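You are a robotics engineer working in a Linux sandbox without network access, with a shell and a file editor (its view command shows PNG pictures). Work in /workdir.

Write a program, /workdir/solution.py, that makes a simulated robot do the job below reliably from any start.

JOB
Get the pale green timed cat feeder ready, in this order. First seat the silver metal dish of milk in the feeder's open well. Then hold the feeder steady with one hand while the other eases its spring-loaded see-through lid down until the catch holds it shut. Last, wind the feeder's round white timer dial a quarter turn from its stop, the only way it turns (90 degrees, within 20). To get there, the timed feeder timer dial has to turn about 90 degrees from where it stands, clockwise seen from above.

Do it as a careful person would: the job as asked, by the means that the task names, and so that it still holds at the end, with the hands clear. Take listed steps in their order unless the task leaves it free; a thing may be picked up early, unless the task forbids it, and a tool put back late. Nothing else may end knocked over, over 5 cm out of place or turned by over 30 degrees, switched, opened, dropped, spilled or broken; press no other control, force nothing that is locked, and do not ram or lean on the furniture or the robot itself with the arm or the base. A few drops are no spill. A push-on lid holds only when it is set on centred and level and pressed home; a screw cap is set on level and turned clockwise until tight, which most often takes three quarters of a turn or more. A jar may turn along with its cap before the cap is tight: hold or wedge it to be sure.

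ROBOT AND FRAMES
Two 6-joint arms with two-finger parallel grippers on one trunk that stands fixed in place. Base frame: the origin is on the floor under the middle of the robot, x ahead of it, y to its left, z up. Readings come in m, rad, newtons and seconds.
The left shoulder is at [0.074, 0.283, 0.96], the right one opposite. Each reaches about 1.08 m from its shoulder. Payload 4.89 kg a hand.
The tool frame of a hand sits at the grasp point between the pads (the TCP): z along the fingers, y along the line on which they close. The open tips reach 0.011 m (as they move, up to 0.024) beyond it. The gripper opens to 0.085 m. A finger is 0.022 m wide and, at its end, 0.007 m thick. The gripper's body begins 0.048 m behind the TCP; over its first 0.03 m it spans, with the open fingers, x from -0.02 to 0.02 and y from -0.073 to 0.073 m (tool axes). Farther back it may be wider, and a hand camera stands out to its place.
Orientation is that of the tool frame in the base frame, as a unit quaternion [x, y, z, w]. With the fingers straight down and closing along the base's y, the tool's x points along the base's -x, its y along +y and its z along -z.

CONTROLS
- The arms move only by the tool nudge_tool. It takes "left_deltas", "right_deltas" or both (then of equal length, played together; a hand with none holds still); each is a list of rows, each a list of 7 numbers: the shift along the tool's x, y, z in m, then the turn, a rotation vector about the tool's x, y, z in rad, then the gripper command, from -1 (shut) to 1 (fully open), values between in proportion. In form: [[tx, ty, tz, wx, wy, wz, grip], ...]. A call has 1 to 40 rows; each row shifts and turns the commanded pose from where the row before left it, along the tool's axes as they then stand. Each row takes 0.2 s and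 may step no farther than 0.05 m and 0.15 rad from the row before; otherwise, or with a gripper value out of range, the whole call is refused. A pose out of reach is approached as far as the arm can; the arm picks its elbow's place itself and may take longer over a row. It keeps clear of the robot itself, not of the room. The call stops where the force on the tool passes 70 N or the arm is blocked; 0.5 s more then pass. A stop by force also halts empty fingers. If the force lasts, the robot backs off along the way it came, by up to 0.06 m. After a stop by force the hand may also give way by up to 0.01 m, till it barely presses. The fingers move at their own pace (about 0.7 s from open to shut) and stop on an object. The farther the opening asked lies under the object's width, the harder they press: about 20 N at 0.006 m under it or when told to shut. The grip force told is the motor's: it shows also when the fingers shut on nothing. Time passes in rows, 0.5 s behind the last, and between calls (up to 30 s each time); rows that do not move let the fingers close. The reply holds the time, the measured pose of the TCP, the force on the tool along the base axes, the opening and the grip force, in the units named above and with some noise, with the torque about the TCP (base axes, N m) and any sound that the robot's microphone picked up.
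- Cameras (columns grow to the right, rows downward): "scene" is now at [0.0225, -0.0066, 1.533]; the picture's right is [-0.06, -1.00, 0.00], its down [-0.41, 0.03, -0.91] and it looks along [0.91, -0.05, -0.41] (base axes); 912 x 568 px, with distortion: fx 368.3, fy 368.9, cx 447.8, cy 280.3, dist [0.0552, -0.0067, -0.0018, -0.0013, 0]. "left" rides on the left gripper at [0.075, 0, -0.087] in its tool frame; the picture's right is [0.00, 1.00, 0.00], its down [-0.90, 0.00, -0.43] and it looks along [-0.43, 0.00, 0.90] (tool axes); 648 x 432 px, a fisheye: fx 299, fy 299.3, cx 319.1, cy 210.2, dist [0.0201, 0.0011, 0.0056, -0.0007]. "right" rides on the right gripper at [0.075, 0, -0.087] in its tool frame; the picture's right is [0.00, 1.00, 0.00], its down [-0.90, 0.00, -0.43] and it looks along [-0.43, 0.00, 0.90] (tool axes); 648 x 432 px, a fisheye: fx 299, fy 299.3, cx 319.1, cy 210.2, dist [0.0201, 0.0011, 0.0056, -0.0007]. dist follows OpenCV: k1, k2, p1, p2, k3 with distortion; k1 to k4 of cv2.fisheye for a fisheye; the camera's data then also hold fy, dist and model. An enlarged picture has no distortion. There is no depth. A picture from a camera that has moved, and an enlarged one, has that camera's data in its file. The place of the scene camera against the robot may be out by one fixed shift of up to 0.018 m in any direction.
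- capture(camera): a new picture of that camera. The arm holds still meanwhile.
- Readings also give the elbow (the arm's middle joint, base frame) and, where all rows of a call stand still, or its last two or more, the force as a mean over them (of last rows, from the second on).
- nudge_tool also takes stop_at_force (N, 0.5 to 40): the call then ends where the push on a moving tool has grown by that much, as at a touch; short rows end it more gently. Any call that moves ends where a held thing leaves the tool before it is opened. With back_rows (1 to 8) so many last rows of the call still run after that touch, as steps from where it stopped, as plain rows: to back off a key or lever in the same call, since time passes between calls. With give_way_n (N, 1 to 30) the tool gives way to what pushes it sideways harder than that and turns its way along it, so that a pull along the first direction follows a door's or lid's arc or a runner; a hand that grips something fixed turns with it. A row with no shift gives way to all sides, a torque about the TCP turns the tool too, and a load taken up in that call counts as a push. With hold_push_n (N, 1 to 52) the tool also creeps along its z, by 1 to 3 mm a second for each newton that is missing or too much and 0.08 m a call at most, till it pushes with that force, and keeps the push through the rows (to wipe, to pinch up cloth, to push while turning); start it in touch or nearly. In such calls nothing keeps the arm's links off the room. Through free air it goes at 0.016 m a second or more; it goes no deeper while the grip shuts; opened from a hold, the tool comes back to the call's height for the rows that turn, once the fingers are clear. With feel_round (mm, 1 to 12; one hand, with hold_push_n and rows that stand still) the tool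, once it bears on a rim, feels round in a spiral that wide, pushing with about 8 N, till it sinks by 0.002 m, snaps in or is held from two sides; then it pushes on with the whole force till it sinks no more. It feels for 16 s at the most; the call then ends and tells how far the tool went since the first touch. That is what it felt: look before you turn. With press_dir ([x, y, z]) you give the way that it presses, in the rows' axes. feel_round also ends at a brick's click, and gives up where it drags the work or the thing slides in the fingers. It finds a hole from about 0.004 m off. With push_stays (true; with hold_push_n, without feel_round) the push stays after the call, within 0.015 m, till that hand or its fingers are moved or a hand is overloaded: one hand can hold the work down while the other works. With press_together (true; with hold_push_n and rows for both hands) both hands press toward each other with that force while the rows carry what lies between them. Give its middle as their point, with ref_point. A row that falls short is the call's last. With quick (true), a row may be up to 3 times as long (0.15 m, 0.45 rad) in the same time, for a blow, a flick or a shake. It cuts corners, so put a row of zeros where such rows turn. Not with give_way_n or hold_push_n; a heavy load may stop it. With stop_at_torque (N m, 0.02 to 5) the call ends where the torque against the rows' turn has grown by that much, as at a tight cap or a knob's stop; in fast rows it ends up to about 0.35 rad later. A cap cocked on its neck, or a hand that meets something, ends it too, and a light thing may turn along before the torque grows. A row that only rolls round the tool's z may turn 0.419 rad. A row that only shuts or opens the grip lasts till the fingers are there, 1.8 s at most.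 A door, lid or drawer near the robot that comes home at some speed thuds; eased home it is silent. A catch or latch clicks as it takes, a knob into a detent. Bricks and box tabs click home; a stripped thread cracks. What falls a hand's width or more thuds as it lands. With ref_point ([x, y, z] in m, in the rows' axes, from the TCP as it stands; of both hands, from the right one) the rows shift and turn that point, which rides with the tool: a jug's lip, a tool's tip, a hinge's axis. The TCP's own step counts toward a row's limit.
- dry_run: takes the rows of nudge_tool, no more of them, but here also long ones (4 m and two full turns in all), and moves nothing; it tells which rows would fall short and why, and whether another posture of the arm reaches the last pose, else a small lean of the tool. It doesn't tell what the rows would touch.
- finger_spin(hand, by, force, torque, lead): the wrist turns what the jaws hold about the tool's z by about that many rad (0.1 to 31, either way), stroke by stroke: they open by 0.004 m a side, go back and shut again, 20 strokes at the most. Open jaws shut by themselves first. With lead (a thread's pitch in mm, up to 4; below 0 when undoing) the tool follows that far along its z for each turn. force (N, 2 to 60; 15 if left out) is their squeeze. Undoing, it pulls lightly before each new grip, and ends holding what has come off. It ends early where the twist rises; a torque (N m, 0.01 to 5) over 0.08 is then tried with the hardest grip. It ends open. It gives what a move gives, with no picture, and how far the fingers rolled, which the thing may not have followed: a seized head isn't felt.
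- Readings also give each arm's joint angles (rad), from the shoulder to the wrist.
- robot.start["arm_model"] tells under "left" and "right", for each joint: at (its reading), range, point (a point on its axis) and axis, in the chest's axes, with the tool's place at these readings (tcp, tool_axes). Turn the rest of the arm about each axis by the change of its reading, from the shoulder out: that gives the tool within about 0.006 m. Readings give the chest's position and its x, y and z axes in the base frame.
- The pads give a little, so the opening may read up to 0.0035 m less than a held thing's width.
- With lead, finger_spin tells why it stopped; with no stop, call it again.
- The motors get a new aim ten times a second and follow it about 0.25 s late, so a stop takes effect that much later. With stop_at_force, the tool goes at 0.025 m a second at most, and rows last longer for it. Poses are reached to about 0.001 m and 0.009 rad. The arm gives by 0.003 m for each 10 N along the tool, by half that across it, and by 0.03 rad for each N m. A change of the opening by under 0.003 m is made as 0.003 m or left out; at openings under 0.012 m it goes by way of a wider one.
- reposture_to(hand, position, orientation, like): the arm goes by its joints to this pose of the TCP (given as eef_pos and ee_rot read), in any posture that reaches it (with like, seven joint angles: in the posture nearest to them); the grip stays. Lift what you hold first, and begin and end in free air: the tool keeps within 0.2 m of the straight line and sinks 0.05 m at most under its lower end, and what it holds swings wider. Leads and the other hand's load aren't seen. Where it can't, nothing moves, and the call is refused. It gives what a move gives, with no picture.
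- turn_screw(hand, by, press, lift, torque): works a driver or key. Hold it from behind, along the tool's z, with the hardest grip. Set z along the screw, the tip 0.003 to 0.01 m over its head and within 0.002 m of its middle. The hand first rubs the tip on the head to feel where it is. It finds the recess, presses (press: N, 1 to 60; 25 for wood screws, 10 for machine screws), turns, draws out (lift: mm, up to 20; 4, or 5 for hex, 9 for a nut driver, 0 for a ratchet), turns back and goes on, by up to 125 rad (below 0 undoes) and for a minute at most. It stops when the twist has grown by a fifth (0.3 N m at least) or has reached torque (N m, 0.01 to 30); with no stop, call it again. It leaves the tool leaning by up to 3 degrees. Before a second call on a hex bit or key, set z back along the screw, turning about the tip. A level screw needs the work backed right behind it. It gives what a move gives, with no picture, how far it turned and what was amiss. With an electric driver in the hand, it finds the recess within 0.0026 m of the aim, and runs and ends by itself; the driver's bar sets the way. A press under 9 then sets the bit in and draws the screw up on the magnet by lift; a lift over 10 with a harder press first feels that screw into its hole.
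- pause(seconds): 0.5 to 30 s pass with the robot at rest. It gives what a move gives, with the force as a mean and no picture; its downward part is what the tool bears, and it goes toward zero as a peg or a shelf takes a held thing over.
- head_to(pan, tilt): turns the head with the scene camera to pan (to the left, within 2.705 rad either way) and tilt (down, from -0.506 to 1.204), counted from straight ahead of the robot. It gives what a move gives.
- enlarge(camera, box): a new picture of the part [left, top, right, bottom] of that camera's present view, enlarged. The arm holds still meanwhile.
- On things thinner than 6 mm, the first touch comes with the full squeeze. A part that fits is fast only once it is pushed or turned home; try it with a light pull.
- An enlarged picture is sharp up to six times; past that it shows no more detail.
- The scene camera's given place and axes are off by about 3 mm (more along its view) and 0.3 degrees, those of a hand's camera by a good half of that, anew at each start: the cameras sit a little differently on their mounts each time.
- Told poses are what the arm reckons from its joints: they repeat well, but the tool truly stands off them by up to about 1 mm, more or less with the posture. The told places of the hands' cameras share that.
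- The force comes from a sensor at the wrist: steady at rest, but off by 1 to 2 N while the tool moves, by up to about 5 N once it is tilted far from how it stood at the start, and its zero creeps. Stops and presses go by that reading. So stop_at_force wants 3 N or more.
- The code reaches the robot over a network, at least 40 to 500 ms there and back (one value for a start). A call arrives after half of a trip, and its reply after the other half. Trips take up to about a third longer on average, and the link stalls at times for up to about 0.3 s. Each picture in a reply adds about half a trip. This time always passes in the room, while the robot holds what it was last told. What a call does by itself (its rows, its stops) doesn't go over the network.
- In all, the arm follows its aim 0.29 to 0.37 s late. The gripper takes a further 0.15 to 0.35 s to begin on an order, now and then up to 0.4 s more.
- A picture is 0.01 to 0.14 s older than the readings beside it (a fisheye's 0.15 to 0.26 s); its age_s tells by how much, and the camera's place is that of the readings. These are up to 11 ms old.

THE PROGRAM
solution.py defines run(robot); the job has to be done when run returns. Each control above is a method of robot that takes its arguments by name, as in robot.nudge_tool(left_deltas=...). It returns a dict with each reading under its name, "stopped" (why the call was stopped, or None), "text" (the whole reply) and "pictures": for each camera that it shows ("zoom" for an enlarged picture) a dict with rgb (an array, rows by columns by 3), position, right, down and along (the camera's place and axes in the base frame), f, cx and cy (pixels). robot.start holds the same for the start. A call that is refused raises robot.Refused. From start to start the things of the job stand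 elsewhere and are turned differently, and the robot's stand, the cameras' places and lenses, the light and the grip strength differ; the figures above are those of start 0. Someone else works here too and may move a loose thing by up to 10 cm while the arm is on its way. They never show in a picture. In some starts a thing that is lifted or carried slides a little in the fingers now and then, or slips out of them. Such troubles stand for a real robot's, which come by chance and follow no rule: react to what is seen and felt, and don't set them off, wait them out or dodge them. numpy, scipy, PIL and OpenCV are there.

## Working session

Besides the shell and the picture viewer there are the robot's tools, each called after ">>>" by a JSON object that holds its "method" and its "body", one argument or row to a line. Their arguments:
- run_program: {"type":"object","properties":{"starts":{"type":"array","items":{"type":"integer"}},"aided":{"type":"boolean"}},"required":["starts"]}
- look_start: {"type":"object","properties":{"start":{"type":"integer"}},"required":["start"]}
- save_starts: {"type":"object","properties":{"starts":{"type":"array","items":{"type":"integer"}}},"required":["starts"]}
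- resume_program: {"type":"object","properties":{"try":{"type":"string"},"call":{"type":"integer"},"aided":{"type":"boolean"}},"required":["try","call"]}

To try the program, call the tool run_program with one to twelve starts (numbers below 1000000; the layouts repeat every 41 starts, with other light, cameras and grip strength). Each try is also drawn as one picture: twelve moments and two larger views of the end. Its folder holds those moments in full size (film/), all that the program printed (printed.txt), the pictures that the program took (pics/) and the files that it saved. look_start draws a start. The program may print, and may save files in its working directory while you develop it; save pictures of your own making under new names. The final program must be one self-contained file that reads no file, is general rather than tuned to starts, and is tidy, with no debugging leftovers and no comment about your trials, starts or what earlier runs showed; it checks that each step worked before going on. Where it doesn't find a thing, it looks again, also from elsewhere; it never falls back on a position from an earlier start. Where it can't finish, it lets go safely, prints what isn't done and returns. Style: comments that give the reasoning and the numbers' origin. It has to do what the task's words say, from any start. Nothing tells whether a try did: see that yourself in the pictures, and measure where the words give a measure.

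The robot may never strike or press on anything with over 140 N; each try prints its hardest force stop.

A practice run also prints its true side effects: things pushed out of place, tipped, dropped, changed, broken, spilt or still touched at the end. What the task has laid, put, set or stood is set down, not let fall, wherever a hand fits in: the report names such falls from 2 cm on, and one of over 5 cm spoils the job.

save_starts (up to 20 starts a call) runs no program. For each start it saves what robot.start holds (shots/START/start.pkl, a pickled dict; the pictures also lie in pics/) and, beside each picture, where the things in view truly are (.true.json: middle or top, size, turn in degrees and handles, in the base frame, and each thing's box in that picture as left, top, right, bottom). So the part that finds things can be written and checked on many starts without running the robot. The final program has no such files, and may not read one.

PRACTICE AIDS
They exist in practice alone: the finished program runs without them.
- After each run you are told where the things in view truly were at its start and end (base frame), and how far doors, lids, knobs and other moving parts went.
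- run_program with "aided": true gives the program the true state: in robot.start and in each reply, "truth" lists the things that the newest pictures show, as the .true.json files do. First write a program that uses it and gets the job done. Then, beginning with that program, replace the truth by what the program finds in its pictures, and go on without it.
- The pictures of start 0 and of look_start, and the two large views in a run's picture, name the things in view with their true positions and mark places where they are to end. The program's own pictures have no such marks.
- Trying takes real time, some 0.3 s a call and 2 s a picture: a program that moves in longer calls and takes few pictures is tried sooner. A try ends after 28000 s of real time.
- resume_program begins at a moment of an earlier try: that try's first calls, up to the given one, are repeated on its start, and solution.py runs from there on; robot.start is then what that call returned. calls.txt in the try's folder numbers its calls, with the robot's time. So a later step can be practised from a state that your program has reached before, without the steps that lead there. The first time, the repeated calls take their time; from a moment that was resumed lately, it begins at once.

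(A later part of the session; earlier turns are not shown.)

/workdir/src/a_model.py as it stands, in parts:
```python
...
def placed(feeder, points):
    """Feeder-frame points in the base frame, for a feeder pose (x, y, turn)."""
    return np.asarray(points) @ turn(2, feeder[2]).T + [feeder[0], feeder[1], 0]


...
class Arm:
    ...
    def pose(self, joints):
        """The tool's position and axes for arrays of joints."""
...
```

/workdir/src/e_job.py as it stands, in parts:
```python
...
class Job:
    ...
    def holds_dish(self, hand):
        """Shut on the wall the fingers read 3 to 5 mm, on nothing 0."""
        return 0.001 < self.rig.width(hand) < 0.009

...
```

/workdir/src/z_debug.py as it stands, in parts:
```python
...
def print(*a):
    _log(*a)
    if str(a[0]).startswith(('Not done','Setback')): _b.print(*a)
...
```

```bash
cd /workdir; cat src/d_sight.py
```

```text
# ------------------------------------------------------------------- seeing
# A thing is found by laying its outline over a picture and comparing the colours
# just inside and just outside of it. Differences of logarithms don't depend on
# the light or on a camera's colour cast.

class Picture:
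    """One picture, as logarithms of its colours; what can't be trusted is NaN."""

    def __init__(self, data, shift=0.0):
        self.data = data
        self.position = np.add(data["position"], shift)
        self.axes = np.transpose([data["right"], data["down"], data["along"]])
        self.logs = np.log(cv2.GaussianBlur(np.float32(data["rgb"]), (0, 0), 0.8) + 8)
        if data.get("model") == "fisheye":      # its corners are black
            rows, columns = np.indices(self.logs.shape[:2])
            self.logs[np.hypot(columns - data["cx"], rows - data["cy"]) > 1.08 * data["f"]] = np.nan

    def pixels(self, points):
        data = self.data
        x, y, z = np.moveaxis(np.float32(points - self.position) @ np.float32(self.axes), -1, 0)
        if data.get("model") == "fisheye":
            off = np.hypot(x, y) + 1e-9
            angle = np.arctan2(off, z)
            scale = angle * np.polyval(np.float32([*data["dist"][::-1], 1]), angle ** 2) / off
            u, v = x * scale, y * scale
        else:
            u, v = x / np.maximum(z, 1e-3), y / np.maximum(z, 1e-3)
            if "dist" in data:
                k1, k2, p1, p2, k3 = data["dist"]
                square = np.minimum(u * u + v * v, 4)
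                scale = np.polyval([k3, k2, k1, 1], square)
                u, v = (u * scale + 2 * p1 * u * v + p2 * (square + 2 * u * u),
                        v * scale + 2 * p2 * u * v + p1 * (square + 2 * v * v))
        return np.stack([data["cx"] + data["f"] * u, data["cy"] + data.get("fy", data["f"]) * v], -1)

    def colours(self, points):
        """Logarithms of red, green and blue, along the first axis."""
        places = np.float32(self.pixels(points)).reshape(-1, points.shape[-2], 2)
        found = cv2.remap(self.logs, places, None, cv2.INTER_LINEAR, borderValue=[np.nan] * 3)
        return np.moveaxis(found.reshape(points.shape), -1, 0)

    def hide(self, points):
        """Leave out what lies behind the hull of these points."""
        hull = cv2.convexHull(np.int32(np.clip(self.pixels(points), -9999, 9999)))
        cv2.fillConvexPoly(self.logs, hull, [np.nan] * 3)

    def hide_arm(self, posture):
        for centre, radius in zip(posture.balls, posture.radii * 1.15 + 0.002):
            ray = centre - self.position
            if ray @ self.axes[:, 2] > radius:
                side = unit(np.cross(ray, self.axes[:, 1] + [0, 0, 1e-3]))
                self.hide(centre + ring(radius, 12)[:, :2] @ [side, unit(np.cross(ray, side))])


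def climb(score, candidates, scales, stages, rng):
    """The best of the candidates, each improved by ever smaller random steps.

    A stage is (how far from the outline to compare, how many candidates go on).
    """
    for reach, keep in stages:
        batches = np.array_split(candidates, len(candidates) // 2000 + 1)
        scores = np.concatenate([score(batch, reach) for batch in batches])
        candidates = candidates[np.argsort(-scores)[:keep]]
        for size in (1, 0.7, 0.5, 0.35, 0.25, 0.15):
            steps = rng.normal(size=(len(candidates), 40, len(scales))) * scales * reach * size
            steps[:, 0] = 0
            trials = candidates[:, None] + steps
            best = score(trials.reshape(-1, len(scales)), reach).reshape(len(trials), -1).argmax(1)
            candidates = trials[np.arange(len(trials)), best]
    return candidates[score(candidates, stages[-1][0]).argmax()]


def span(middle, half, step):
    count = int(np.ceil(half / step))
    return middle + step * np.arange(-count, count + 1)


def lattice(*axes):
    return np.stack(np.meshgrid(*axes, indexing="ij"), -1).reshape(-1, len(axes))


def feeder_edges():
    """Points on the edges of the body, key and knob, with the normals of the two faces that meet there."""
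    edges = []          # point, normal, normal, greener inside (1) or outside (-1), room inside
    for low, high, spacing, sign in (((-BODY_X, BODY_FRONT, 0.803), (BODY_X, BODY_BACK, DECK_Z), 0.018, 1),
                                     (KEY - [KEY_X, KEY_Y, 0.005], KEY + [KEY_X, KEY_Y, 0], 0.007, -1)):
        middle, half = np.add(high, low) / 2, np.subtract(high, low) / 2
        for along, one, two in (np.eye(3)[np.roll([0, 1, 2], k)] for k in range(3)):
            count = max(round(2 * half @ along / spacing), 1)
            edges += [(middle + half * (a * one + b * two + t * along), a * one, b * two, sign, half[:2].min() / 2)
                      for a in (1, -1) for b in (1, -1) for t in (2 * np.arange(count) + 1) / count - 1]
    edges += [(DIAL + DIAL_R * out + (DIAL_TOP - DIAL[2]) * up, out, up, -1, DIAL_R / 2)
              for out in ring(1, 12) for up in (UP, -UP)]
    return [np.array(column) for column in zip(*edges)]


EDGE_POINTS, EDGE_ONE, EDGE_TWO, EDGE_SIGN, EDGE_ROOM = feeder_edges()


def feeder_contrast(picture, poses, reach):
    """How well each edge point shows for each pose (up to 1); NaN where it is no outline or is hidden."""
    axes, places = turn(2, poses[:, 2]), poses * [1, 1, 0]
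    view = np.einsum("nij,ni->nj", axes, picture.position - places)[:, None] - EDGE_POINTS
    outline = (dot(view, EDGE_ONE) > 0) != (dot(view, EDGE_TWO) > 0)
    outward = unit(EDGE_ONE + EDGE_TWO)
    pairs = np.vstack([EDGE_POINTS - np.minimum(reach, EDGE_ROOM)[:, None] * outward, EDGE_POINTS + reach * outward])
    red, green, _ = picture.colours(pairs @ np.swapaxes(axes, 1, 2) + places[:, None])
    inside, outside = np.split(green - red, 2, -1)
    # The feeder is greener by 0.27 than anything grey, and by more than wood or the key.
    return np.where(outline, np.tanh(EDGE_SIGN * (inside - outside) / 0.25), np.nan)


FEEDER_STAGES = ((0.02, 16), (0.008, 5), (0.003, 2), (0.0012, 1))


def fit_feeder(picture, candidates, rng, near=None):
    """The feeder's pose, or None unless enough of its outline shows to pin it down."""
    def score(poses, reach):
        return np.nansum(feeder_contrast(picture, poses, reach) - 0.2, 1)

    scales = np.array([0.7, 0.7, 5])
    poses = [climb(score, candidates, scales, FEEDER_STAGES, rng)]
    if near is not None:       # the coarse stages may lose a feeder of which little shows
        poses.append(climb(score, near[None], scales, FEEDER_STAGES[2:], rng))
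    pose = poses[score(np.array(poses), 0.0012).argmax()]
    contrast = feeder_contrast(picture, pose[None], 0.0024)[0]
    shown = contrast > 0.35
    # Each point that shows fixes the pose square to its edge and to the line of sight.
    view = local(pose, picture.position) - EDGE_POINTS[shown]
    normal = unit(np.cross(np.cross(EDGE_ONE, EDGE_TWO)[shown], view))
    fixes = np.column_stack([normal[:, :2], np.cross(EDGE_POINTS[shown], normal)[:, 2] / 0.12])
    firmness = np.linalg.eigvalsh(fixes.T @ fixes)[0]
    share = shown.sum() / max(np.isfinite(contrast).sum(), 1)
    STAT.update(share=share, firm=firmness, n=shown.sum(), pose=pose)
    return pose if share > 0.65 and firmness > 0.9 else None


RIM = ring(1, 40)
RIM_R = DISH_R + 0.0007     # to the outside of the rolled edge


def dish_axes(poses):
    return turn(0, poses[..., 3]) @ turn(1, poses[..., 4])


def dish_contrast(picture, poses, reach):
    """How well each point of the rim shows, and how like milk the bottom looks.

    A pose is the middle of the rim and its tilts about x and y.
    """
    milk = ring(0.02, 4) - 0.015 * UP
    points = np.vstack([RIM * (RIM_R - reach), RIM * (RIM_R + reach), milk])
    colours = picture.colours(points @ np.swapaxes(dish_axes(poses), 1, 2) + poses[:, None, :3])
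    inside, outside, (red, green, blue) = np.split(colours, [len(RIM), 2 * len(RIM)], -1)
    # Polished steel mirrors its surroundings, so any difference in colour counts.
    step = inside - outside
    tint = np.linalg.norm(step - step.mean(0), axis=0)
    rim = np.tanh(np.hypot(step.mean(0), 2 * tint) / 0.4)
    # Unlike the teal bowl, the wood and the scale, milk and steel are nearly grey and not dark.
    unlike = np.maximum.reduce([np.abs(green - red + 0.05) - 0.22, np.abs(blue - red + 0.15) - 0.45, 3.9 - green])
    return rim, np.nan_to_num(np.clip(unlike / 0.15, 0, 1)).mean(-1)


DISH_STAGES = ((0.005, 12), (0.0025, 4), (0.001, 2))


def fit_dish(picture, candidates, scales, rng, near=None):
    """The dish's foot (as if it were level) and its upward direction; None unless most of its rim shows."""
    def score(poses, reach):
        rim, unlike = dish_contrast(picture, poses, reach)
        return np.nansum(rim - 0.3, 1) / len(RIM) - 0.3 * unlike - 0.3 * (poses[:, 3:] ** 2).sum(1)

    pose = climb(score, candidates, np.array(scales), DISH_STAGES, rng)
    if near is not None:       # of two like fits, the one where the dish is believed to be is the likelier
        close = climb(score, near + lattice(*[span(0, 0.006, 0.003)] * 3, [0], [0]), np.array(scales),
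                      DISH_STAGES[1:], rng)
        far_score, close_score = score(np.array([pose, close]), 0.001)
        STAT.update(far=far_score, close=close_score, farpose=pose)
        pose = close if close_score > far_score - 0.03 else pose
    rim, unlike = (part[0] for part in dish_contrast(picture, pose[None], 0.0015))
    shown, seen = (rim > 0.45).sum(), np.isfinite(rim).sum()
    STAT.update(share=shown / max(seen, 1), n=shown, unlike=unlike, pose=pose, mean=np.nanmean(rim))
    found = shown > 0.7 * seen and shown > 0.45 * len(RIM) and unlike < 0.5
    return (pose[:3] - DISH_HEIGHT * UP, dish_axes(pose)[:, 2]) if found else None


def step_at(places, values, width):
    """Where the values rise most, and by how much."""
    rise = np.nan_to_num(np.convolve(values, np.r_[np.ones(width), -np.ones(width)] / width, "valid"))
    i = rise.argmax()
    return places[i + width - 1:i + width + 1].mean(), rise[i]


def find_corner(picture, feeder):
    """The counter's front left corner, or None; the robot stands square to the counter."""
    # The wooden top, 20 mm thick, ends over white doors.
    xs = np.arange(0.45, 0.9, 0.003)
    red, _, blue = picture.colours(vec(xs[:, None], feeder[1] - np.arange(0.1, 0.45, 0.01), COUNTER_Z - 0.02))
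    front, rise = step_at(xs, np.median(red - blue, 1), 6)
    # The doors end against the darker room. The top overhangs them by 25 mm in front and 10 mm at the side.
    ys = feeder[1] + np.arange(-0.2, 0.4, 0.003)
    blue = picture.colours(vec(front + 0.025, ys[:, None], np.arange(0.62, 0.73, 0.01)))[2]
    left, fall = step_at(ys, -np.median(blue, 1), 8)
    STAT.update(rise=rise, fall=fall)
    return np.array([front, left + 0.01]) if min(rise, fall) > 0.2 else None


MOVED_BY = 0.12                  # someone may move a thing by 0.1
WORK = np.array([0.88, 0.0])     # the middle of the strip of counter that the arms reach,
WORK_HALF = np.array([0.25, 0.45])   # and half of its size


class Eyes:
    """Takes pictures and finds the things in them."""

    def __init__(self, rig):
        self.rig = rig
        self.rng = np.random.default_rng(0)
        self.scene = None                  # the scene camera's whole view
        self.scene_shift = np.zeros(3)     # how far its given place is out

    def picture(self, camera, middle, half):
        """A new picture without the arms; the far scene camera enlarges that patch of the counter."""
        if camera == "scene":
            patch = self.scene.pixels(np.r_[middle[:2], DECK_Z] + lattice(*[(-1, 1)] * 3) * np.r_[half, 0.05])
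            size = self.scene.logs.shape[1::-1]
            corners = np.clip([patch.min(0), patch.max(0)], 0, size)
            reply = self.rig.call("enlarge", camera=camera, box=[int(c) for c in corners.flat])
            picture = Picture(reply["pictures"]["zoom"], self.scene_shift)
        else:
            picture = Picture(self.rig.call("capture", camera=camera)["pictures"][camera])
        for hand in HANDS:
            picture.hide_arm(self.rig.posture(hand))
        return picture

    def survey(self):
        """The counter's corner, the feeder's pose and the dish's foot from afar, or None."""
        self.scene = Picture(self.rig.call("capture", camera="scene")["pictures"]["scene"], self.scene_shift)
        picture = self.picture("scene", WORK, WORK_HALF)
        coarse, fine = ([span(*side, step) for side in zip(WORK, WORK_HALF)] for step in (0.025, 0.006))
        feeder = fit_feeder(picture, lattice(*coarse, span(0, 3, 0.21)), self.rng)
        # From afar the dish's size tells little of its height, so it is taken to stand level on the scale.
        dish = fit_dish(picture, lattice(*fine, [SCALE_Z + DISH_HEIGHT], [0], [0]), [0.6, 0.6, 0, 0, 0], self.rng)
        corner = None if feeder is None else find_corner(self.scene, feeder)
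        return None if corner is None or dish is None else (corner, feeder, dish[0])

    def feeder(self, camera, near, held=None):
        """The feeder's pose, or None; held is the foot of a dish that hangs before it."""
        picture = self.picture(camera, near, [0.14 + MOVED_BY] * 2)
        if held is not None:
            picture.hide(held + np.vstack([ring(DISH_R + 0.005, 16) + DISH_HEIGHT * UP,
                                           ring(DISH_FOOT_R + 0.005, 16) - 0.005 * UP]))
        shifts = span(0, MOVED_BY, 0.02)
        return fit_feeder(picture, near + lattice(shifts, shifts, span(0, 0.6, 0.15)), self.rng, near)

    def dish(self, camera, near, within=MOVED_BY):
        """The dish's foot and upward direction, or None; it may have dropped as low as the counter."""
        picture = self.picture(camera, near, [DISH_R + within] * 2)
        heights = np.arange(COUNTER_Z, max(near[2], DECK_Z) + 0.01, 0.015) + DISH_HEIGHT
        candidates = lattice(span(near[0], within, 0.006), span(near[1], within, 0.006), heights, [0], [0])
        return fit_dish(picture, candidates, [0.6, 0.6, 0.8, 6, 6], self.rng, np.r_[near + DISH_HEIGHT * UP, 0, 0])


STAT = {}
```

```bash
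cd /workdir; cat src/e_job.py
```

```text
# ------------------------------------------------------------------ the job

PARK = {hand: (np.array([0.45, side * 0.40, 1.15]), pointing(-side * 0.5, 0.5))
        for hand, side in (("left", 1), ("right", -1))}    # out of the scene camera's view of the work
TOUCH = 5             # N: above the force sensor's error on the move
HOLD_PUSH = 8         # N: several times what the lid takes
DIAL_AIM = rad(100)   # the timer runs back from the moment it is let go,
DIAL_RUN = rad(4)     # by this much a second
ATTEMPTS = 6          # for each step


def moved(before, after):
    """How far the feeder's far corners lie from where they were."""
    return np.linalg.norm(after[:2] - before[:2]) + 0.14 * abs(wrap(after[2] - before[2]))


class Job:
    """What is believed of the things, and the steps. A step that fails raises Setback and may be called again."""

    def __init__(self, robot):
        self.rig = Rig(robot)
        self.arms = self.rig.arms
        self.eyes = Eyes(self.rig)
        self.rng = np.random.default_rng(0)
        self.corner = self.feeder = self.dish = None
        self.dish_up = UP
        self.in_hand = self.trail = None       # the held dish's foot in the tool frame; the way it has come
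        self.lid_angle = LID_OPEN

    # -- going places

    def solids(self):
        # Until the counter is found, all ahead of the robot counts as filled to the open lid's height.
        solids = [box((0.6, -2, 0), (2, 2, 1.03))] if self.corner is None else room_solids(self.corner)
        if self.feeder is not None:
            solids += feeder_solids(self.feeder, self.lid_angle)
        if self.dish is not None:
            solids.append(post(self.dish, DISH_R, self.dish[2] + DISH_HEIGHT))
        return solids

    def travel(self, hand, position, axes, jaw):
        """Take an empty hand to a pose by a way that touches nothing."""
        rig, arm = self.rig, self.arms[hand]
        start, goal = rig.posture(hand).joints, arm.solve(position, axes)[0]
        # The fingers shut before they set out; they may open on the way, if it is a long one.
        if jaw < rig.jaws[hand] or np.abs(goal - start).max() < 0.3:
            rig.set_jaw(hand, jaw)
        _, plan = best_plan({hand: partial(plan_way, arm, start, goal, jaw, self.solids(),
                                           rig.posture(OTHER[hand]), self.rng)}, attempts=4)
        if plan is None:
            raise Setback(f"the {hand} hand has no free way")
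        rig.jaws[hand] = jaw
        if not rig.follow(hand, *arm.pose(curve(start, goal, plan.values, 60)[1:])):
            raise Setback(f"the {hand} hand was held up on its way")

    def park(self, hand):
        if np.linalg.norm(self.rig.pose(hand)[0] - PARK[hand][0]) > 0.02:
            self.travel(hand, *PARK[hand], self.rig.jaws[hand])

    def view(self, hand, target, swing):
        """Bring a hand's camera over a place; tells whether it has a pose for that."""
        arm = self.arms[hand]
        plan = plan_view(arm, target, arm.bearing(target) + swing, self.solids(),
                         self.rig.posture(OTHER[hand]), self.corner, self.rng)
        if plan.worst < 0.3:
            return False
        self.travel(hand, *view_pose(plan.values, target), JAW_MAX)
        return True

    def leave(self, hand, jaw, **options):
        """Open the fingers and take the hand up and back, in one call."""
        position, axes = self.rig.pose(hand)
        back = 0.04 * unit((self.arms[hand].base - position) * [1, 1, 0])
        way = position + np.array([0 * UP, DIAL_RISE * UP, (DIAL_RISE + 0.03) * UP + back])
        rows = still_rows(jaw) + rows_along(*resample(way, np.array([axes] * 3), 0.04), jaw)
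        self.rig.play(hand, rows, **options)

    def let_go(self):
        """Take both hands off the work."""
        for hand in HANDS:
            if self.rig.pose(hand)[0][2] < DECK_Z + LID_LENGTH:
                self.leave(hand, DIAL_JAW if self.holds_dial(hand) else self.rig.jaws[hand], stop_at_force=2 * TOUCH)

    # -- finding things

    def survey(self):
        """Find the counter, the feeder and the dish with the scene camera."""
        for hand in HANDS:
            self.park(hand)
        for pan, tilt in ((0.05, 0.6), (0.25, 0.5), (-0.2, 0.7), (0.1, 0.75)):
            self.rig.call("head_to", pan=pan, tilt=tilt)
            found = self.eyes.survey()
            if found is None:
                continue
            self.corner, self.feeder, self.dish = found
            # The scene camera is up to 25 mm out, a hand's camera 3 mm. More means that the feeder was moved.
            if self.check_feeder((), HANDS) < 0.035:
                shift = np.r_[(self.feeder - found[1])[:2], 0]
                self.eyes.scene_shift += shift
                self.corner, self.dish = self.corner + shift[:2], self.dish + shift
                return
        raise Setback("the feeder and the dish are not in sight")

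    def look_for(self, find, target, cameras, free_hands):
        """Look with the cameras as they stand, then with the free hands from three sides."""
        for camera in cameras:
            found = find(camera)
            if found is not None:
                return found
        for hand in free_hands:
            self.park(hand)
        for swing in (0, 0.7, -0.7):
            for hand in free_hands:
                if self.view(hand, target, swing):
                    found = find(hand)
                    self.park(hand)
                    if found is not None:
                        return found
        return None

    def check_feeder(self, cameras, free_hands):
        """Find the feeder anew; tells how far it was from the belief."""
        held = None if self.in_hand is None else self.dish
        found = self.look_for(lambda camera: self.eyes.feeder(camera, self.feeder, held),
                              placed(self.feeder, [0, 0, DECK_Z]), cameras, free_hands)
        if found is None:
            raise Setback("the feeder is not in sight")
        shift, self.feeder = moved(self.feeder, found), found
        return shift

    def confirm_feeder(self, hand):
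        """A last look before a hand closes in: a small error is corrected, a greater one wants a new plan."""
        if self.check_feeder((hand, "scene"), (OTHER[hand],)) > 0.012:
            raise Setback("the feeder has moved")

    def check_dish(self, hand):
        """Find the dish anew, when no hand holds it; tells how far it was from the belief."""
        found = (self.look_for(lambda camera: self.eyes.dish(camera, self.dish), self.dish, (hand,), HANDS)
                 or self.eyes.dish("scene", np.r_[WORK, SCALE_Z], WORK_HALF.max()))
        if found is None:
            raise Setback("the dish is not in sight")
        shift = np.linalg.norm(found[0] - self.dish)
        self.dish, self.dish_up = found
        return shift

    # -- the dish

    def dish_is_seated(self):
        """Caught on the well's edge, it would lie 20 mm higher or more, and aslant."""
        offset = local(self.feeder, self.dish) - WELL
        return np.abs(offset[:2]).max() < 0.025 and offset[2] < 0.012 and self.dish_up[2] > np.cos(rad(10))

    def plan_dish(self, grips, dish, held=None):
        routes = plan_routes(dish, self.feeder, self.corner, self.rng)
        return best_plan({(hand, side, i): partial(plan_dish, self.arms[hand], side, route, dish, self.feeder,
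                                                   self.corner, self.rng, held)
                          for hand, side in grips for i, route in enumerate(routes)}, good=0.3)

    def seat_dish(self):
        choice, plan = self.plan_dish([(hand, side) for hand in HANDS for side in (1, -1)], self.dish)
        if plan is None:
            raise Setback("neither arm can bring the dish to the well")
        hand, side, _ = choice
        self.park(OTHER[hand])
        if self.take_dish(hand, side, plan.values):
            try:
                self.bring_dish(hand, side, plan.values)
            finally:
                self.release_dish(hand)
            self.check_feeder((hand, "scene"), HANDS)
            self.check_dish(hand)
        if not self.dish_is_seated():
            raise Setback("the dish is not in the well")

    def holds_dish(self, hand):
        """Shut on the wall the fingers read 3 to 5 mm, on nothing 0."""
        return 0.001 < self.rig.width(hand) < 0.009

    def take_dish(self, hand, side, values):
        """Pinch the dish's wall; tells whether it is in the fingers."""
        rig = self.rig
        pick, _, lean = values[:3]
        position, axes = dish_grip(self.dish, pick, lean, side)
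        ready = position - BACK_OFF * axes[:, 2]
        self.travel(hand, ready, axes, DISH_JAW)
        shifts = self.check_feeder(("scene", hand), (OTHER[hand],)), self.check_dish(hand)
        if max(*shifts, np.linalg.norm(rig.pose(hand)[0] - ready)) > 0.015 or self.dish_is_seated():
            return False
        # A dish that has slipped onto an edge lies aslant, with its rim higher or lower on this side.
        foot = self.dish - DISH_R * (vec(np.cos(pick), np.sin(pick), 0) @ self.dish_up) * UP
        position, axes = dish_grip(foot, pick, lean, side)
        rig.follow(hand, position - 0.04 * axes[:, 2], axes, 0.015)
        if rig.follow(hand, position, axes, 0.005, stop_at_force=TOUCH):
            rig.set_jaw(hand, 0)
            if self.holds_dish(hand):
                self.dish, self.in_hand = foot, (foot - position) @ axes
                self.trail = position[None], axes[None]
                return True
            rig.set_jaw(hand, DISH_JAW)
        rig.back_off(hand)
        self.check_dish(hand)
        return False

    def move_dish(self, hand, positions, axes, step, **options):
        """Move the hand that holds the dish; tells whether it got there with the dish."""
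        arrived = self.rig.follow(hand, positions, axes, step, **options)
        position, axes = self.rig.pose(hand)
        self.dish = position + axes @ self.in_hand
        return arrived and self.holds_dish(hand)

    def bring_dish(self, hand, side, values):
        """Carry the dish to above the well and lower it, until it stands there or has slipped away."""
        start = self.dish
        for _ in range(3):
            feet, azimuths = carry_path(values, start, self.feeder, 40)
            positions, axes = dish_grip(feet, azimuths, values[2], side)
            self.trail = np.vstack([self.trail[0], positions]), np.vstack([self.trail[1], axes])
            if not (self.move_dish(hand, positions[0], axes[0], 0.008)
                    and self.move_dish(hand, positions, axes, 0.02)):
                return
            if self.check_feeder((hand, "scene"), (OTHER[hand],)) < 0.015 and self.lower_dish(hand, values[1]):
                return
            # The feeder was moved, or the dish met its edge: go on from here.
            start = np.r_[self.dish[:2], SCALE_Z]
            _, plan = self.plan_dish([(hand, side)], start, held=values[1:3])
            if plan is None or not self.holds_dish(hand):
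                return
            values = plan.values

    def lower_dish(self, hand, azimuth):
        """Lower the dish until it touches; tells whether that was on the well's floor."""
        position, axes = self.rig.pose(hand)
        seen = self.eyes.dish(hand, self.dish, 0.03)
        if seen and np.linalg.norm(seen[0] - self.dish) > 0.007:      # it has slid in the fingers
            self.in_hand = (seen[0] - position) @ axes
        seat = seat_of(self.feeder, azimuth) - axes @ self.in_hand
        self.move_dish(hand, np.r_[seat[:2], position[2]], axes, 0.01)
        if self.move_dish(hand, seat + 0.012 * UP, axes, 0.005, stop_at_force=TOUCH):
            self.move_dish(hand, seat - 0.01 * UP, axes, 0.0015, stop_at_force=TOUCH - 1)
        # The dish can only meet the well's edge while it is 25 mm or more above the floor.
        if self.dish[2] > WELL[2] + 0.022:
            return False
        self.trail = None
        return True

    def release_dish(self, hand):
        """Let go; a dish that doesn't stand in the well first goes back the way it came."""
        if self.trail is not None and self.holds_dish(hand):
            positions, axes = self.trail
            reached = np.linalg.norm(positions - self.rig.pose(hand)[0], axis=1).argmin()
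            way = slice(max(reached, 1), 0, -1)
            if self.move_dish(hand, positions[way], axes[way], 0.015):
                self.move_dish(hand, positions[0] - 0.01 * UP, axes[0], 0.0015, stop_at_force=TOUCH - 1)
        self.in_hand = self.trail = None
        self.rig.set_jaw(hand, RELEASE_JAW)
        self.rig.back_off(hand)

    # -- the lid

    def shut_lid(self):
        if self.lid_angle == 0:
            return
        holder, plan = best_plan({hand: partial(plan_shutting, self.arms[hand], self.arms[OTHER[hand]],
                                                self.feeder, self.corner, self.rng) for hand in HANDS}, attempts=5)
        if plan is None:
            raise Setback("the lid is out of reach")
        hold, lid = plan.values
        self.park(OTHER[holder])
        self.hold_feeder(holder, hold)
        try:
            self.ease_lid(OTHER[holder], lid)
        finally:
            self.rig.shift(holder, HOLD_RISE * UP)

    def hold_feeder(self, hand, values):
        """Press the shut fingertips on the feeder's deck and leave them there."""
        rig = self.rig
        position, axes = hold_pose(values, self.feeder)
        self.travel(hand, position + HOLD_RISE * UP, axes, 0)
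        self.confirm_feeder(hand)
        position, axes = hold_pose(values, self.feeder)
        rig.follow(hand, position + 0.014 * UP, axes, 0.01)
        if not rig.touch(hand, position - 0.012 * UP, axes, TOUCH - 1):
            rig.follow(hand, position + HOLD_RISE * UP, axes, 0.01)
            raise Setback("the holding hand found no feeder under it")
        rig.play(hand, still_rows(0, 5), hold_push_n=HOLD_PUSH, push_stays=True, press_dir=(axes.T @ -UP).tolist())

    def ease_lid(self, hand, values):
        """Take the lid down between the open fingers, slip out from under it and press it home."""
        rig = self.rig
        path = lid_path(values, self.feeder, MAX_ROWS + 1)
        first, last = path.axes[[0, -1]]
        self.travel(hand, path.positions[0] - BACK_OFF * first[:, 2], first, JAW_MAX)
        rig.heard = ""
        if (rig.follow(hand, path.positions[0], first, 0.005, stop_at_force=TOUCH)
                and rig.play(hand, rows_along(path.positions, path.axes, path.jaws[1:]), stop_at_force=2 * TOUCH)):
            out, up, over, down, away = lid_ending(path)
            rig.follow(hand, out, last, 0.002)
            rig.follow(hand, [up, over], last, 0.008)
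            rig.touch(hand, down, last, TOUCH + 2)
            rig.follow(hand, away, last, 0.015)
        else:
            rig.back_off(hand, step=0.005)
        if "click" not in rig.heard:
            raise Setback("the lid's catch did not take")
        self.lid_angle = 0
        self.park(hand)

    # -- the dial

    def plan_strokes(self):
        """One stroke if an arm can swing that far round the dial, else two or three."""
        options = []
        for count in (1, 2, 3):
            stroke = (DIAL_AIM + (count - 1) * 2.5 * DIAL_RUN) / count      # a new grip takes about 2.5 s
            hand, plan = best_plan({hand: partial(plan_dial, self.arms[hand], self.feeder, self.corner,
                                                  stroke, self.rng) for hand in HANDS}, attempts=1)
            if plan:
                options.append((plan.worst, hand, plan.values, count, stroke))
                if plan.worst > 0.35:
                    break
        if not options:
            raise Setback("the dial is out of reach")
        return max(options, key=lambda option: option[0])[1:]

    def holds_dial(self, hand):
        return abs(self.rig.width(hand) - 2 * DIAL_R) < 0.005 and self.rig.jaws[hand] == 0

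    def take_dial(self, hand, values):
        rig = self.rig
        [position], [axes] = dial_path(values, self.feeder, np.zeros(1))
        self.travel(hand, position + DIAL_RISE * UP, axes, DIAL_JAW)
        self.confirm_feeder(hand)
        [position], [axes] = dial_path(values, self.feeder, np.zeros(1))
        rig.follow(hand, position + 0.03 * UP, axes, 0.01)
        if rig.follow(hand, position, axes, 0.005, stop_at_force=TOUCH):
            rig.set_jaw(hand, 0)
            if self.holds_dial(hand):
                return
            rig.set_jaw(hand, DIAL_JAW)
        rig.follow(hand, position + DIAL_RISE * UP, axes, 0.015)
        raise Setback("the dial could not be gripped")

    def wind_dial(self):
        rig = self.rig
        hand, values, count, stroke = self.plan_strokes()
        self.park(OTHER[hand])
        self.take_dial(hand, values)
        wound = 0
        for left in range(count, 0, -1):
            part = stroke if left > 1 else min(DIAL_AIM - wound, stroke + rad(5))
            positions, axes = dial_path(values, self.feeder, np.linspace(0, part, 20))
            if not (rig.follow(hand, positions[1:], axes[1:]) and self.holds_dial(hand)):
                raise GiveUp("the dial did not follow the fingers, and how far it stands is not known")
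            wound += part
            if left > 1:
                began = rig.state["time_s"]
                back = rows_along(*resample(positions[::-1], axes[::-1], 0.04), DIAL_JAW)
                rig.play(hand, still_rows(DIAL_JAW) + back + still_rows(0))
                wound -= DIAL_RUN * (rig.state["time_s"] - began - 1.2)     # the fingers hold it for 1.2 s of that
        self.leave(hand, DIAL_JAW)


def attempt(step, setbacks):
    """Try a step until it works."""
    for _ in range(ATTEMPTS):
        try:
            return step()
        except setbacks as setback:
            reason = str(setback)
            print(f"Setback: {reason}")
    raise GiveUp(reason)


def run(robot):
    job = Job(robot)
    steps = [("finding the things", job.survey), ("seating the dish", job.seat_dish),
             ("shutting the lid", job.shut_lid), ("winding the dial", job.wind_dial)]
    for done, (_, step) in enumerate(steps):
        try:
            attempt(step, (Setback, robot.Refused))
        except GiveUp as reason:
            print(f"Not done: {', '.join(name for name, _ in steps[done:])} ({reason})")
            job.let_go()
            return
```

```bash
cd /workdir; tail -22 runs/021_start49/log.txt | cut -c1-220; echo; tail -14 runs/021_start50/log.txt | cut -c1-220; echo; tail -8 runs/021_start65/log.txt | cut -c1-220; ls runs/021_start49; cat runs/021_start49/calls.txt | tail -12
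```

```text
66.4 travel<hold_feeder l 21 [0.885 0.192 0.925] w 0.0 F [0.2, 0.6, 0.1] Fo [0.4, -0.6, -0.4]  
   SEE feeder 8 left ok [0.839 0.084 2.442] vs belief [ 0.3  0.3 -0.6] vs true [ 1.4  0.8 -0.1] share 0.94 firm 7.3 n 51
68.4 hold_feeder<shut_lid l 4 [0.887 0.193 0.898] w 0.0 F [0.3, 0.2, 0.1] Fo [0.6, -0.7, -0.7]  
71.3 hold_feeder<shut_lid l 17 [0.886 0.192 0.886] w 0.0 F [0.1, -0.1, 1.2] Fo [0.4, -0.8, -0.6] TOUCH 
73.1 hold_feeder<shut_lid l 5 [0.886 0.192 0.886] w 0.0 F [-1.3, -0.1, 9.1] Fo [0.4, -0.5, -0.6]  
77.1 travel<ease_lid r 16 [0.622 0.04  1.062] w 0.0851 F [-0.2, -1.7, -0.2] Fo [-1.0, -1.0, 7.8]  
81.1 ease_lid<shut_lid r 16 [0.667 0.019 1.011] w 0.0851 F [-0.9, -2.0, 0.1] Fo [-0.8, -0.3, 7.2]  
91.2 ease_lid<shut_lid r 40 [0.78  0.139 0.899] w 0.0498 F [0.1, -1.2, -0.7] Fo [-0.7, -0.2, 7.2]  
95.0 ease_lid<shut_lid r 15 [0.765 0.162 0.9  ] w 0.0498 F [-0.3, -1.8, -0.2] Fo [-0.8, 0.1, 7.3]  {'heard': 'click'}
97.4 ease_lid<shut_lid r 8 [0.786 0.132 0.917] w 0.0498 F [-0.3, -1.4, -0.4] Fo [-0.9, -0.1, 7.3]  
101.2 ease_lid<shut_lid r 14 [0.785 0.133 0.901] w 0.0498 F [-0.8, -1.5, 2.6] Fo [-0.9, 0.2, 9.0] TOUCH 
102.8 ease_lid<shut_lid r 4 [0.785 0.132 0.938] w 0.0498 F [-0.2, -1.8, -0.4] Fo [-0.9, 0.3, 7.3]  
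108.0 travel<park r 22 [ 0.452 -0.4    1.153] w 0.0498 F [0.4, -0.8, -0.7] Fo [-1.1, 0.3, 8.8]  
109.5 shut_lid l 4 [0.886 0.192 0.922] w 0.0 F [0.6, -0.3, -1.2] Fo [0.6, -0.5, -0.3]  
   plan left (0.03, 0.99, array([0.551, 0.173]))
114.0 travel<take_dial l 13 [0.917 0.124 0.941] w 0.046 F [-0.2, 1.0, 0.9] Fo [0.7, -0.5, -0.9]  
   SEE feeder 9 left ok [0.838 0.083 2.445] vs belief [-1.5 -0.9  0.2] vs true [-0.1 -0.   0.1] share 0.94 firm 3.3 n 48
116.1 take_dial<wind_dial l 4 [0.915 0.123 0.921] w 0.0456 F [0.0, 0.9, 1.3] Fo [0.4, -0.3, -0.6]  
118.5 take_dial<wind_dial l 8 [0.916 0.123 0.89 ] w 0.046 F [0.0, 0.9, 0.3] Fo [0.5, -0.5, -0.9]  
120.5 set_jaw<take_dial l 1 [0.916 0.123 0.89 ] w 0.0277 F [-0.9, 0.9, 1.8] Fo [0.5, -0.3, -0.7]  
125.0 wind_dial<<module> l 14 [0.917 0.127 0.89 ] w 0.0277 F [-0.2, 0.0, -3.3] Fo [0.6, -0.4, -0.8]  
128.5 leave<wind_dial l 5 [0.879 0.14  0.971] w 0.0456 F [-0.1, -0.1, -0.7] Fo [0.3, -0.8, -0.7]  

112.7 ease_lid<shut_lid r 4 [0.889 0.199 0.936] w 0.0423 F [-0.8, -2.5, 2.1] Fo [-0.8, 0.2, 8.1]  
119.2 travel<park r 27 [ 0.448 -0.399  1.149] w 0.0423 F [1.0, -0.7, 1.3] Fo [-0.8, 0.5, 7.8]  
121.1 shut_lid l 4 [0.989 0.246 0.921] w 0.0 F [-0.1, 0.2, -0.5] Fo [1.2, -0.7, 1.1]  
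   plan None None
   plan left (0.24, 0.92, array([0.239, 0.479]))
124.6 travel<take_dial l 6 [1.018 0.195 0.94 ] w 0.0455 F [0.0, 0.2, 0.1] Fo [1.3, -0.4, 1.2]  
   SEE feeder 9 left ok [0.948 0.148 2.533] vs belief [-0.8 -0.6 -0.2] vs true [-3.8 -0.2  0.1] share 1.00 firm 2.8 n 50
127.4 take_dial<wind_dial l 4 [1.018 0.194 0.919] w 0.0455 F [-0.4, 0.3, 0.1] Fo [1.1, -0.3, 1.1]  
129.9 take_dial<wind_dial l 7 [1.017 0.194 0.889] w 0.0455 F [0.0, 0.3, 0.2] Fo [1.4, -0.2, 1.1]  
132.6 set_jaw<take_dial l 1 [1.017 0.194 0.889] w 0.028 F [-0.2, -2.3, 0.5] Fo [0.6, -0.2, 1.0]  
136.4 wind_dial<<module> l 9 [1.019 0.201 0.889] w 0.028 F [-0.2, 0.9, -0.9] Fo [1.2, -0.5, 1.2]  
141.8 wind_dial<<module> l 11 [1.017 0.194 0.89 ] w 0.0276 F [0.3, -2.4, 0.8] Fo [1.0, -0.4, 1.0]  
144.8 wind_dial<<module> l 9 [1.02  0.203 0.89 ] w 0.0276 F [-0.2, 3.2, -1.1] Fo [1.0, -0.2, 1.1]  
148.6 leave<wind_dial l 5 [0.981 0.211 0.968] w 0.0458 F [0.3, 0.5, -1.4] Fo [0.7, -0.5, 0.9]  

116.2 travel<park r 21 [ 0.449 -0.4    1.147] w 0.0 F [0.4, -0.8, 0.3] Fo [-0.4, -0.9, -0.2]  
119.7 travel<take_dial l 13 [0.774 0.249 0.941] w 0.046 F [0.1, 0.1, 0.1] Fo [0.4, -1.0, 0.4]  
   SEE feeder 9 left ok [ 0.858  0.229 -1.425] vs belief [-3.3  0.2 -0.1] vs true [-2.8 -0.4  0.4] share 0.94 firm 12.7 n 50
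121.9 take_dial<wind_dial l 3 [0.771 0.251 0.922] w 0.046 F [0.8, -0.1, 0.4] Fo [0.6, -0.8, 0.4]  
124.5 take_dial<wind_dial l 8 [0.77  0.251 0.89 ] w 0.046 F [0.6, 0.1, 0.2] Fo [0.8, -1.2, 0.4]  
126.7 set_jaw<take_dial l 1 [0.771 0.252 0.891] w 0.0276 F [3.0, 1.5, 0.7] Fo [0.6, -1.1, 0.6]  
130.5 wind_dial<<module> l 14 [0.771 0.25  0.891] w 0.0276 F [2.2, -1.8, 0.4] Fo [0.8, -1.0, 0.5]  
133.1 leave<wind_dial l 5 [0.732 0.26  0.971] w 0.046 F [0.4, 0.0, 0.7] Fo [0.2, -0.2, 0.7]  
calls.txt
film
film.png
log.txt
look_00_survey_scene.pkl
look_01_feeder_left.pkl
look_02_feeder_scene.pkl
look_03_dish_right.pkl
look_04_feeder_right.pkl
look_05_dish_right.pkl
look_06_feeder_right.pkl
look_07_dish_right.pkl
look_08_feeder_left.pkl
look_09_feeder_left.pkl
pics
printed.txt
solution.py
38 97.4 s nudge_tool
39 101.2 s nudge_tool
40 102.8 s nudge_tool
41 108.0 s nudge_tool
42 109.5 s nudge_tool
43 114.0 s nudge_tool
44 114.1 s capture
45 116.1 s nudge_tool
46 118.5 s nudge_tool
47 120.5 s nudge_tool
48 125.0 s nudge_tool
49 128.5 s nudge_tool
```

```bash
cd /workdir; cat > src/z_inject.py <<'EOF'

# ---- fault injection: falsify the beliefs, as if things had been moved
_r=np.random.default_rng()
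def _once(name,before):
    orig=getattr(Job,name); done=[]
    def _wrapped(self,*a,**k):
        if not done:
            done.append(1); before(self); print('   INJECT before',name,self.feeder,self.dish)
        return orig(self,*a,**k)
    setattr(Job,name,_wrapped)
def _dir(r):
    a=_r.uniform(0,6.28); return r*np.array([np.cos(a),np.sin(a),0])
def _i1(self):
    self.dish=self.dish+_dir(0.09)
def _i2(self):
    self.feeder=self.feeder+(placed(self.feeder,[_r.uniform(-.03,.03),-0.04,0])-placed(self.feeder,[0,0,0]))
def _i3(self):
    self.in_hand=self.in_hand+self.rig.pose('left' if self.holds_dish('left') else 'right')[1].T@_dir(0.014)
def _i5(self):
    self.feeder=self.feeder+np.array([-0.05,_r.choice([-.06,.06]),0.15])
_once('seat_dish',_i1); _once('bring_dish',_i2); _once('lower_dish',_i3); _once('shut_lid',_i2); _once('wind_dial',_i5)
EOF
sed -i 's#^final)#inject) cat src/a_model.py src/b_plan.py src/c_rig.py src/d_sight.py src/e_job.py src/z_debug.py src/z_sight.py src/z_inject.py > solution.py;;\nfinal)#' build.sh; ./build.sh inject
```

```text
1495 solution.py
```

>>> {"method": "run_program", "body": {
  "starts": [42,44,45],
  "aided": true
}}

```text
start 42: the program ran to its end; ended at 141 s after 59 calls; force stops 0; side effects: none; picture: runs/022_start42/film.png
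truly, at the start (base frame, m): feeder dish middle [0.895, -0.011, 0.838], turned -90.0 degrees; timed feeder well top [0.906, 0.221, 0.811], turned -84.0 degrees; timed feeder middle [0.866, 0.217, 0.83], turned -84.0 degrees; timed feeder lid middle [1.007, 0.231, 0.942], turned to 105.0 degrees (shut 0.0, open 105.0); timed feeder timer dial middle [0.78, 0.243, 0.872], turned to 0.0 degrees (shut 0.0, open 240.0)
truly, at the end (base frame, m): feeder dish middle [0.91, 0.234, 0.831], turned -84.0 degrees; timed feeder well top [0.903, 0.228, 0.811], turned -83.0 degrees; timed feeder middle [0.863, 0.223, 0.83], turned -83.0 degrees; timed feeder lid middle [0.905, 0.227, 0.865], turned to -0.0 degrees (shut 0.0, open 105.0); timed feeder timer dial middle [0.777, 0.249, 0.872], turned to 92.6 degrees (shut 0.0, open 240.0); timed feeder catch key middle [0.79, 0.164, 0.863], slid to -0.0 (shut 0.0, open 0.002); food scale middle [0.877, -0.011, 0.809], turned -90.0 degrees; food scale tare button middle [0.791, -0.066, 0.819], slid to -0.0 (shut 0.0, open 0.002)
truly, parts that move: timed feeder lid turns from 0 (shut) to 105 (open) degrees: 105 at the start, -0 to 105 on the way, -0 at the end; timed feeder timer dial turns from 0 (shut) to 240 (open) degrees: 0 at the start, 0 to 99.4 on the way, 92.6 at the end; timed feeder catch key slides from 0 (shut) to 2 (open) mm: -0 at the start, -0 to -0 on the way, -0 at the end; food scale tare button slides from 0 (shut) to 2 (open) mm: -0 at the start, -0 to -0 on the way, -0 at the end; left cat cabinet door turns from 0 (shut) to 105 (open) degrees: 0 at the start, 0 to 0 on the way, 0 at the end
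Setback: the dish is not in the well
Setback: the feeder has moved
Setback: the feeder has moved

start 44: the program ran to its end; ended at 145 s after 60 calls; force stops 0; side effects: none; picture: runs/022_start44/film.png
truly, at the start (base frame, m): feeder dish middle [0.795, -0.083, 0.838], turned -90.0 degrees; timed feeder well top [0.792, 0.183, 0.811], turned -95.0 degrees; timed feeder middle [0.752, 0.186, 0.83], turned -95.0 degrees; timed feeder lid middle [0.893, 0.174, 0.942], turned to 105.0 degrees (shut 0.0, open 105.0); timed feeder timer dial middle [0.672, 0.227, 0.872], turned to 0.0 degrees (shut 0.0, open 240.0); cat basket middle [0.865, 0.615, 0.947], turned -90.0 degrees; timed feeder catch key middle [0.668, 0.142, 0.863], slid to -0.0 (shut 0.0, open 0.002); food scale tare button middle [0.691, -0.138, 0.819], slid to -0.0 (shut 0.0, open 0.002)
truly, at the end (base frame, m): feeder dish middle [0.796, 0.193, 0.831], turned -91.0 degrees; timed feeder well top [0.788, 0.183, 0.811], turned -94.0 degrees; timed feeder middle [0.749, 0.186, 0.83], turned -94.0 degrees; timed feeder lid middle [0.79, 0.182, 0.865], turned to -0.0 degrees (shut 0.0, open 105.0); timed feeder timer dial middle [0.668, 0.226, 0.872], turned to 94.6 degrees (shut 0.0, open 240.0); timed feeder catch key middle [0.665, 0.141, 0.863], slid to -0.0 (shut 0.0, open 0.002); food scale middle [0.777, -0.083, 0.809], turned -90.0 degrees; food scale tare button middle [0.691, -0.138, 0.819], slid to -0.0 (shut 0.0, open 0.002); cat basket middle [0.865, 0.615, 0.947], turned -90.0 degrees
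truly, parts that move: timed feeder lid turns from 0 (shut) to 105 (open) degrees: 105 at the start, -0 to 105 on the way, -0 at the end; timed feeder timer dial turns from 0 (shut) to 240 (open) degrees: 0 at the start, 0 to 100.9 on the way, 94.6 at the end; timed feeder catch key slides from 0 (shut) to 2 (open) mm: -0 at the start, -0 to -0 on the way, -0 at the end; food scale tare button slides from 0 (shut) to 2 (open) mm: -0 at the start, -0 to -0 on the way, -0 at the end; left cat cabinet door turns from 0 (shut) to 105 (open) degrees: 0 at the start, 0 to 0 on the way, 0 at the end
Setback: the dish is not in the well
Setback: the feeder has moved
Setback: the feeder has moved

start 45: the program ran to its end; ended at 175 s after 66 calls; force stops 0; side effects: none; picture: runs/022_start45/film.png
truly, at the start (base frame, m): feeder dish middle [0.845, -0.083, 0.838], turned -90.0 degrees; timed feeder well top [0.863, 0.142, 0.811], turned -78.0 degrees; timed feeder middle [0.824, 0.134, 0.83], turned -78.0 degrees; timed feeder lid middle [0.963, 0.162, 0.942], turned to 105.0 degrees (shut 0.0, open 105.0); timed feeder timer dial middle [0.736, 0.152, 0.872], turned to 0.0 degrees (shut 0.0, open 240.0)
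truly, at the end (base frame, m): feeder dish middle [0.853, 0.151, 0.831], turned -85.0 degrees; timed feeder well top [0.862, 0.146, 0.811], turned -79.0 degrees; timed feeder middle [0.823, 0.138, 0.83], turned -79.0 degrees; timed feeder lid middle [0.863, 0.145, 0.865], turned to -0.0 degrees (shut 0.0, open 105.0); timed feeder timer dial middle [0.734, 0.156, 0.872], turned to 92.0 degrees (shut 0.0, open 240.0); timed feeder catch key middle [0.754, 0.073, 0.863], slid to -0.0 (shut 0.0, open 0.002); food scale middle [0.827, -0.083, 0.809], turned -90.0 degrees; food scale tare button middle [0.741, -0.138, 0.819], slid to -0.0 (shut 0.0, open 0.002); kibble jar middle [1.037, -0.1, 0.87], turned -90.0 degrees
truly, parts that move: timed feeder lid turns from 0 (shut) to 105 (open) degrees: 105 at the start, -0 to 105 on the way, -0 at the end; timed feeder timer dial turns from 0 (shut) to 240 (open) degrees: 0 at the start, 0 to 99.2 on the way, 92 at the end; timed feeder catch key slides from 0 (shut) to 2 (open) mm: -0 at the start, -0 to -0 on the way, -0 at the end; food scale tare button slides from 0 (shut) to 2 (open) mm: -0 at the start, -0 to -0 on the way, -0 at the end
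Setback: the dish is not in the well
Setback: the feeder has moved
Setback: the feeder has moved
```

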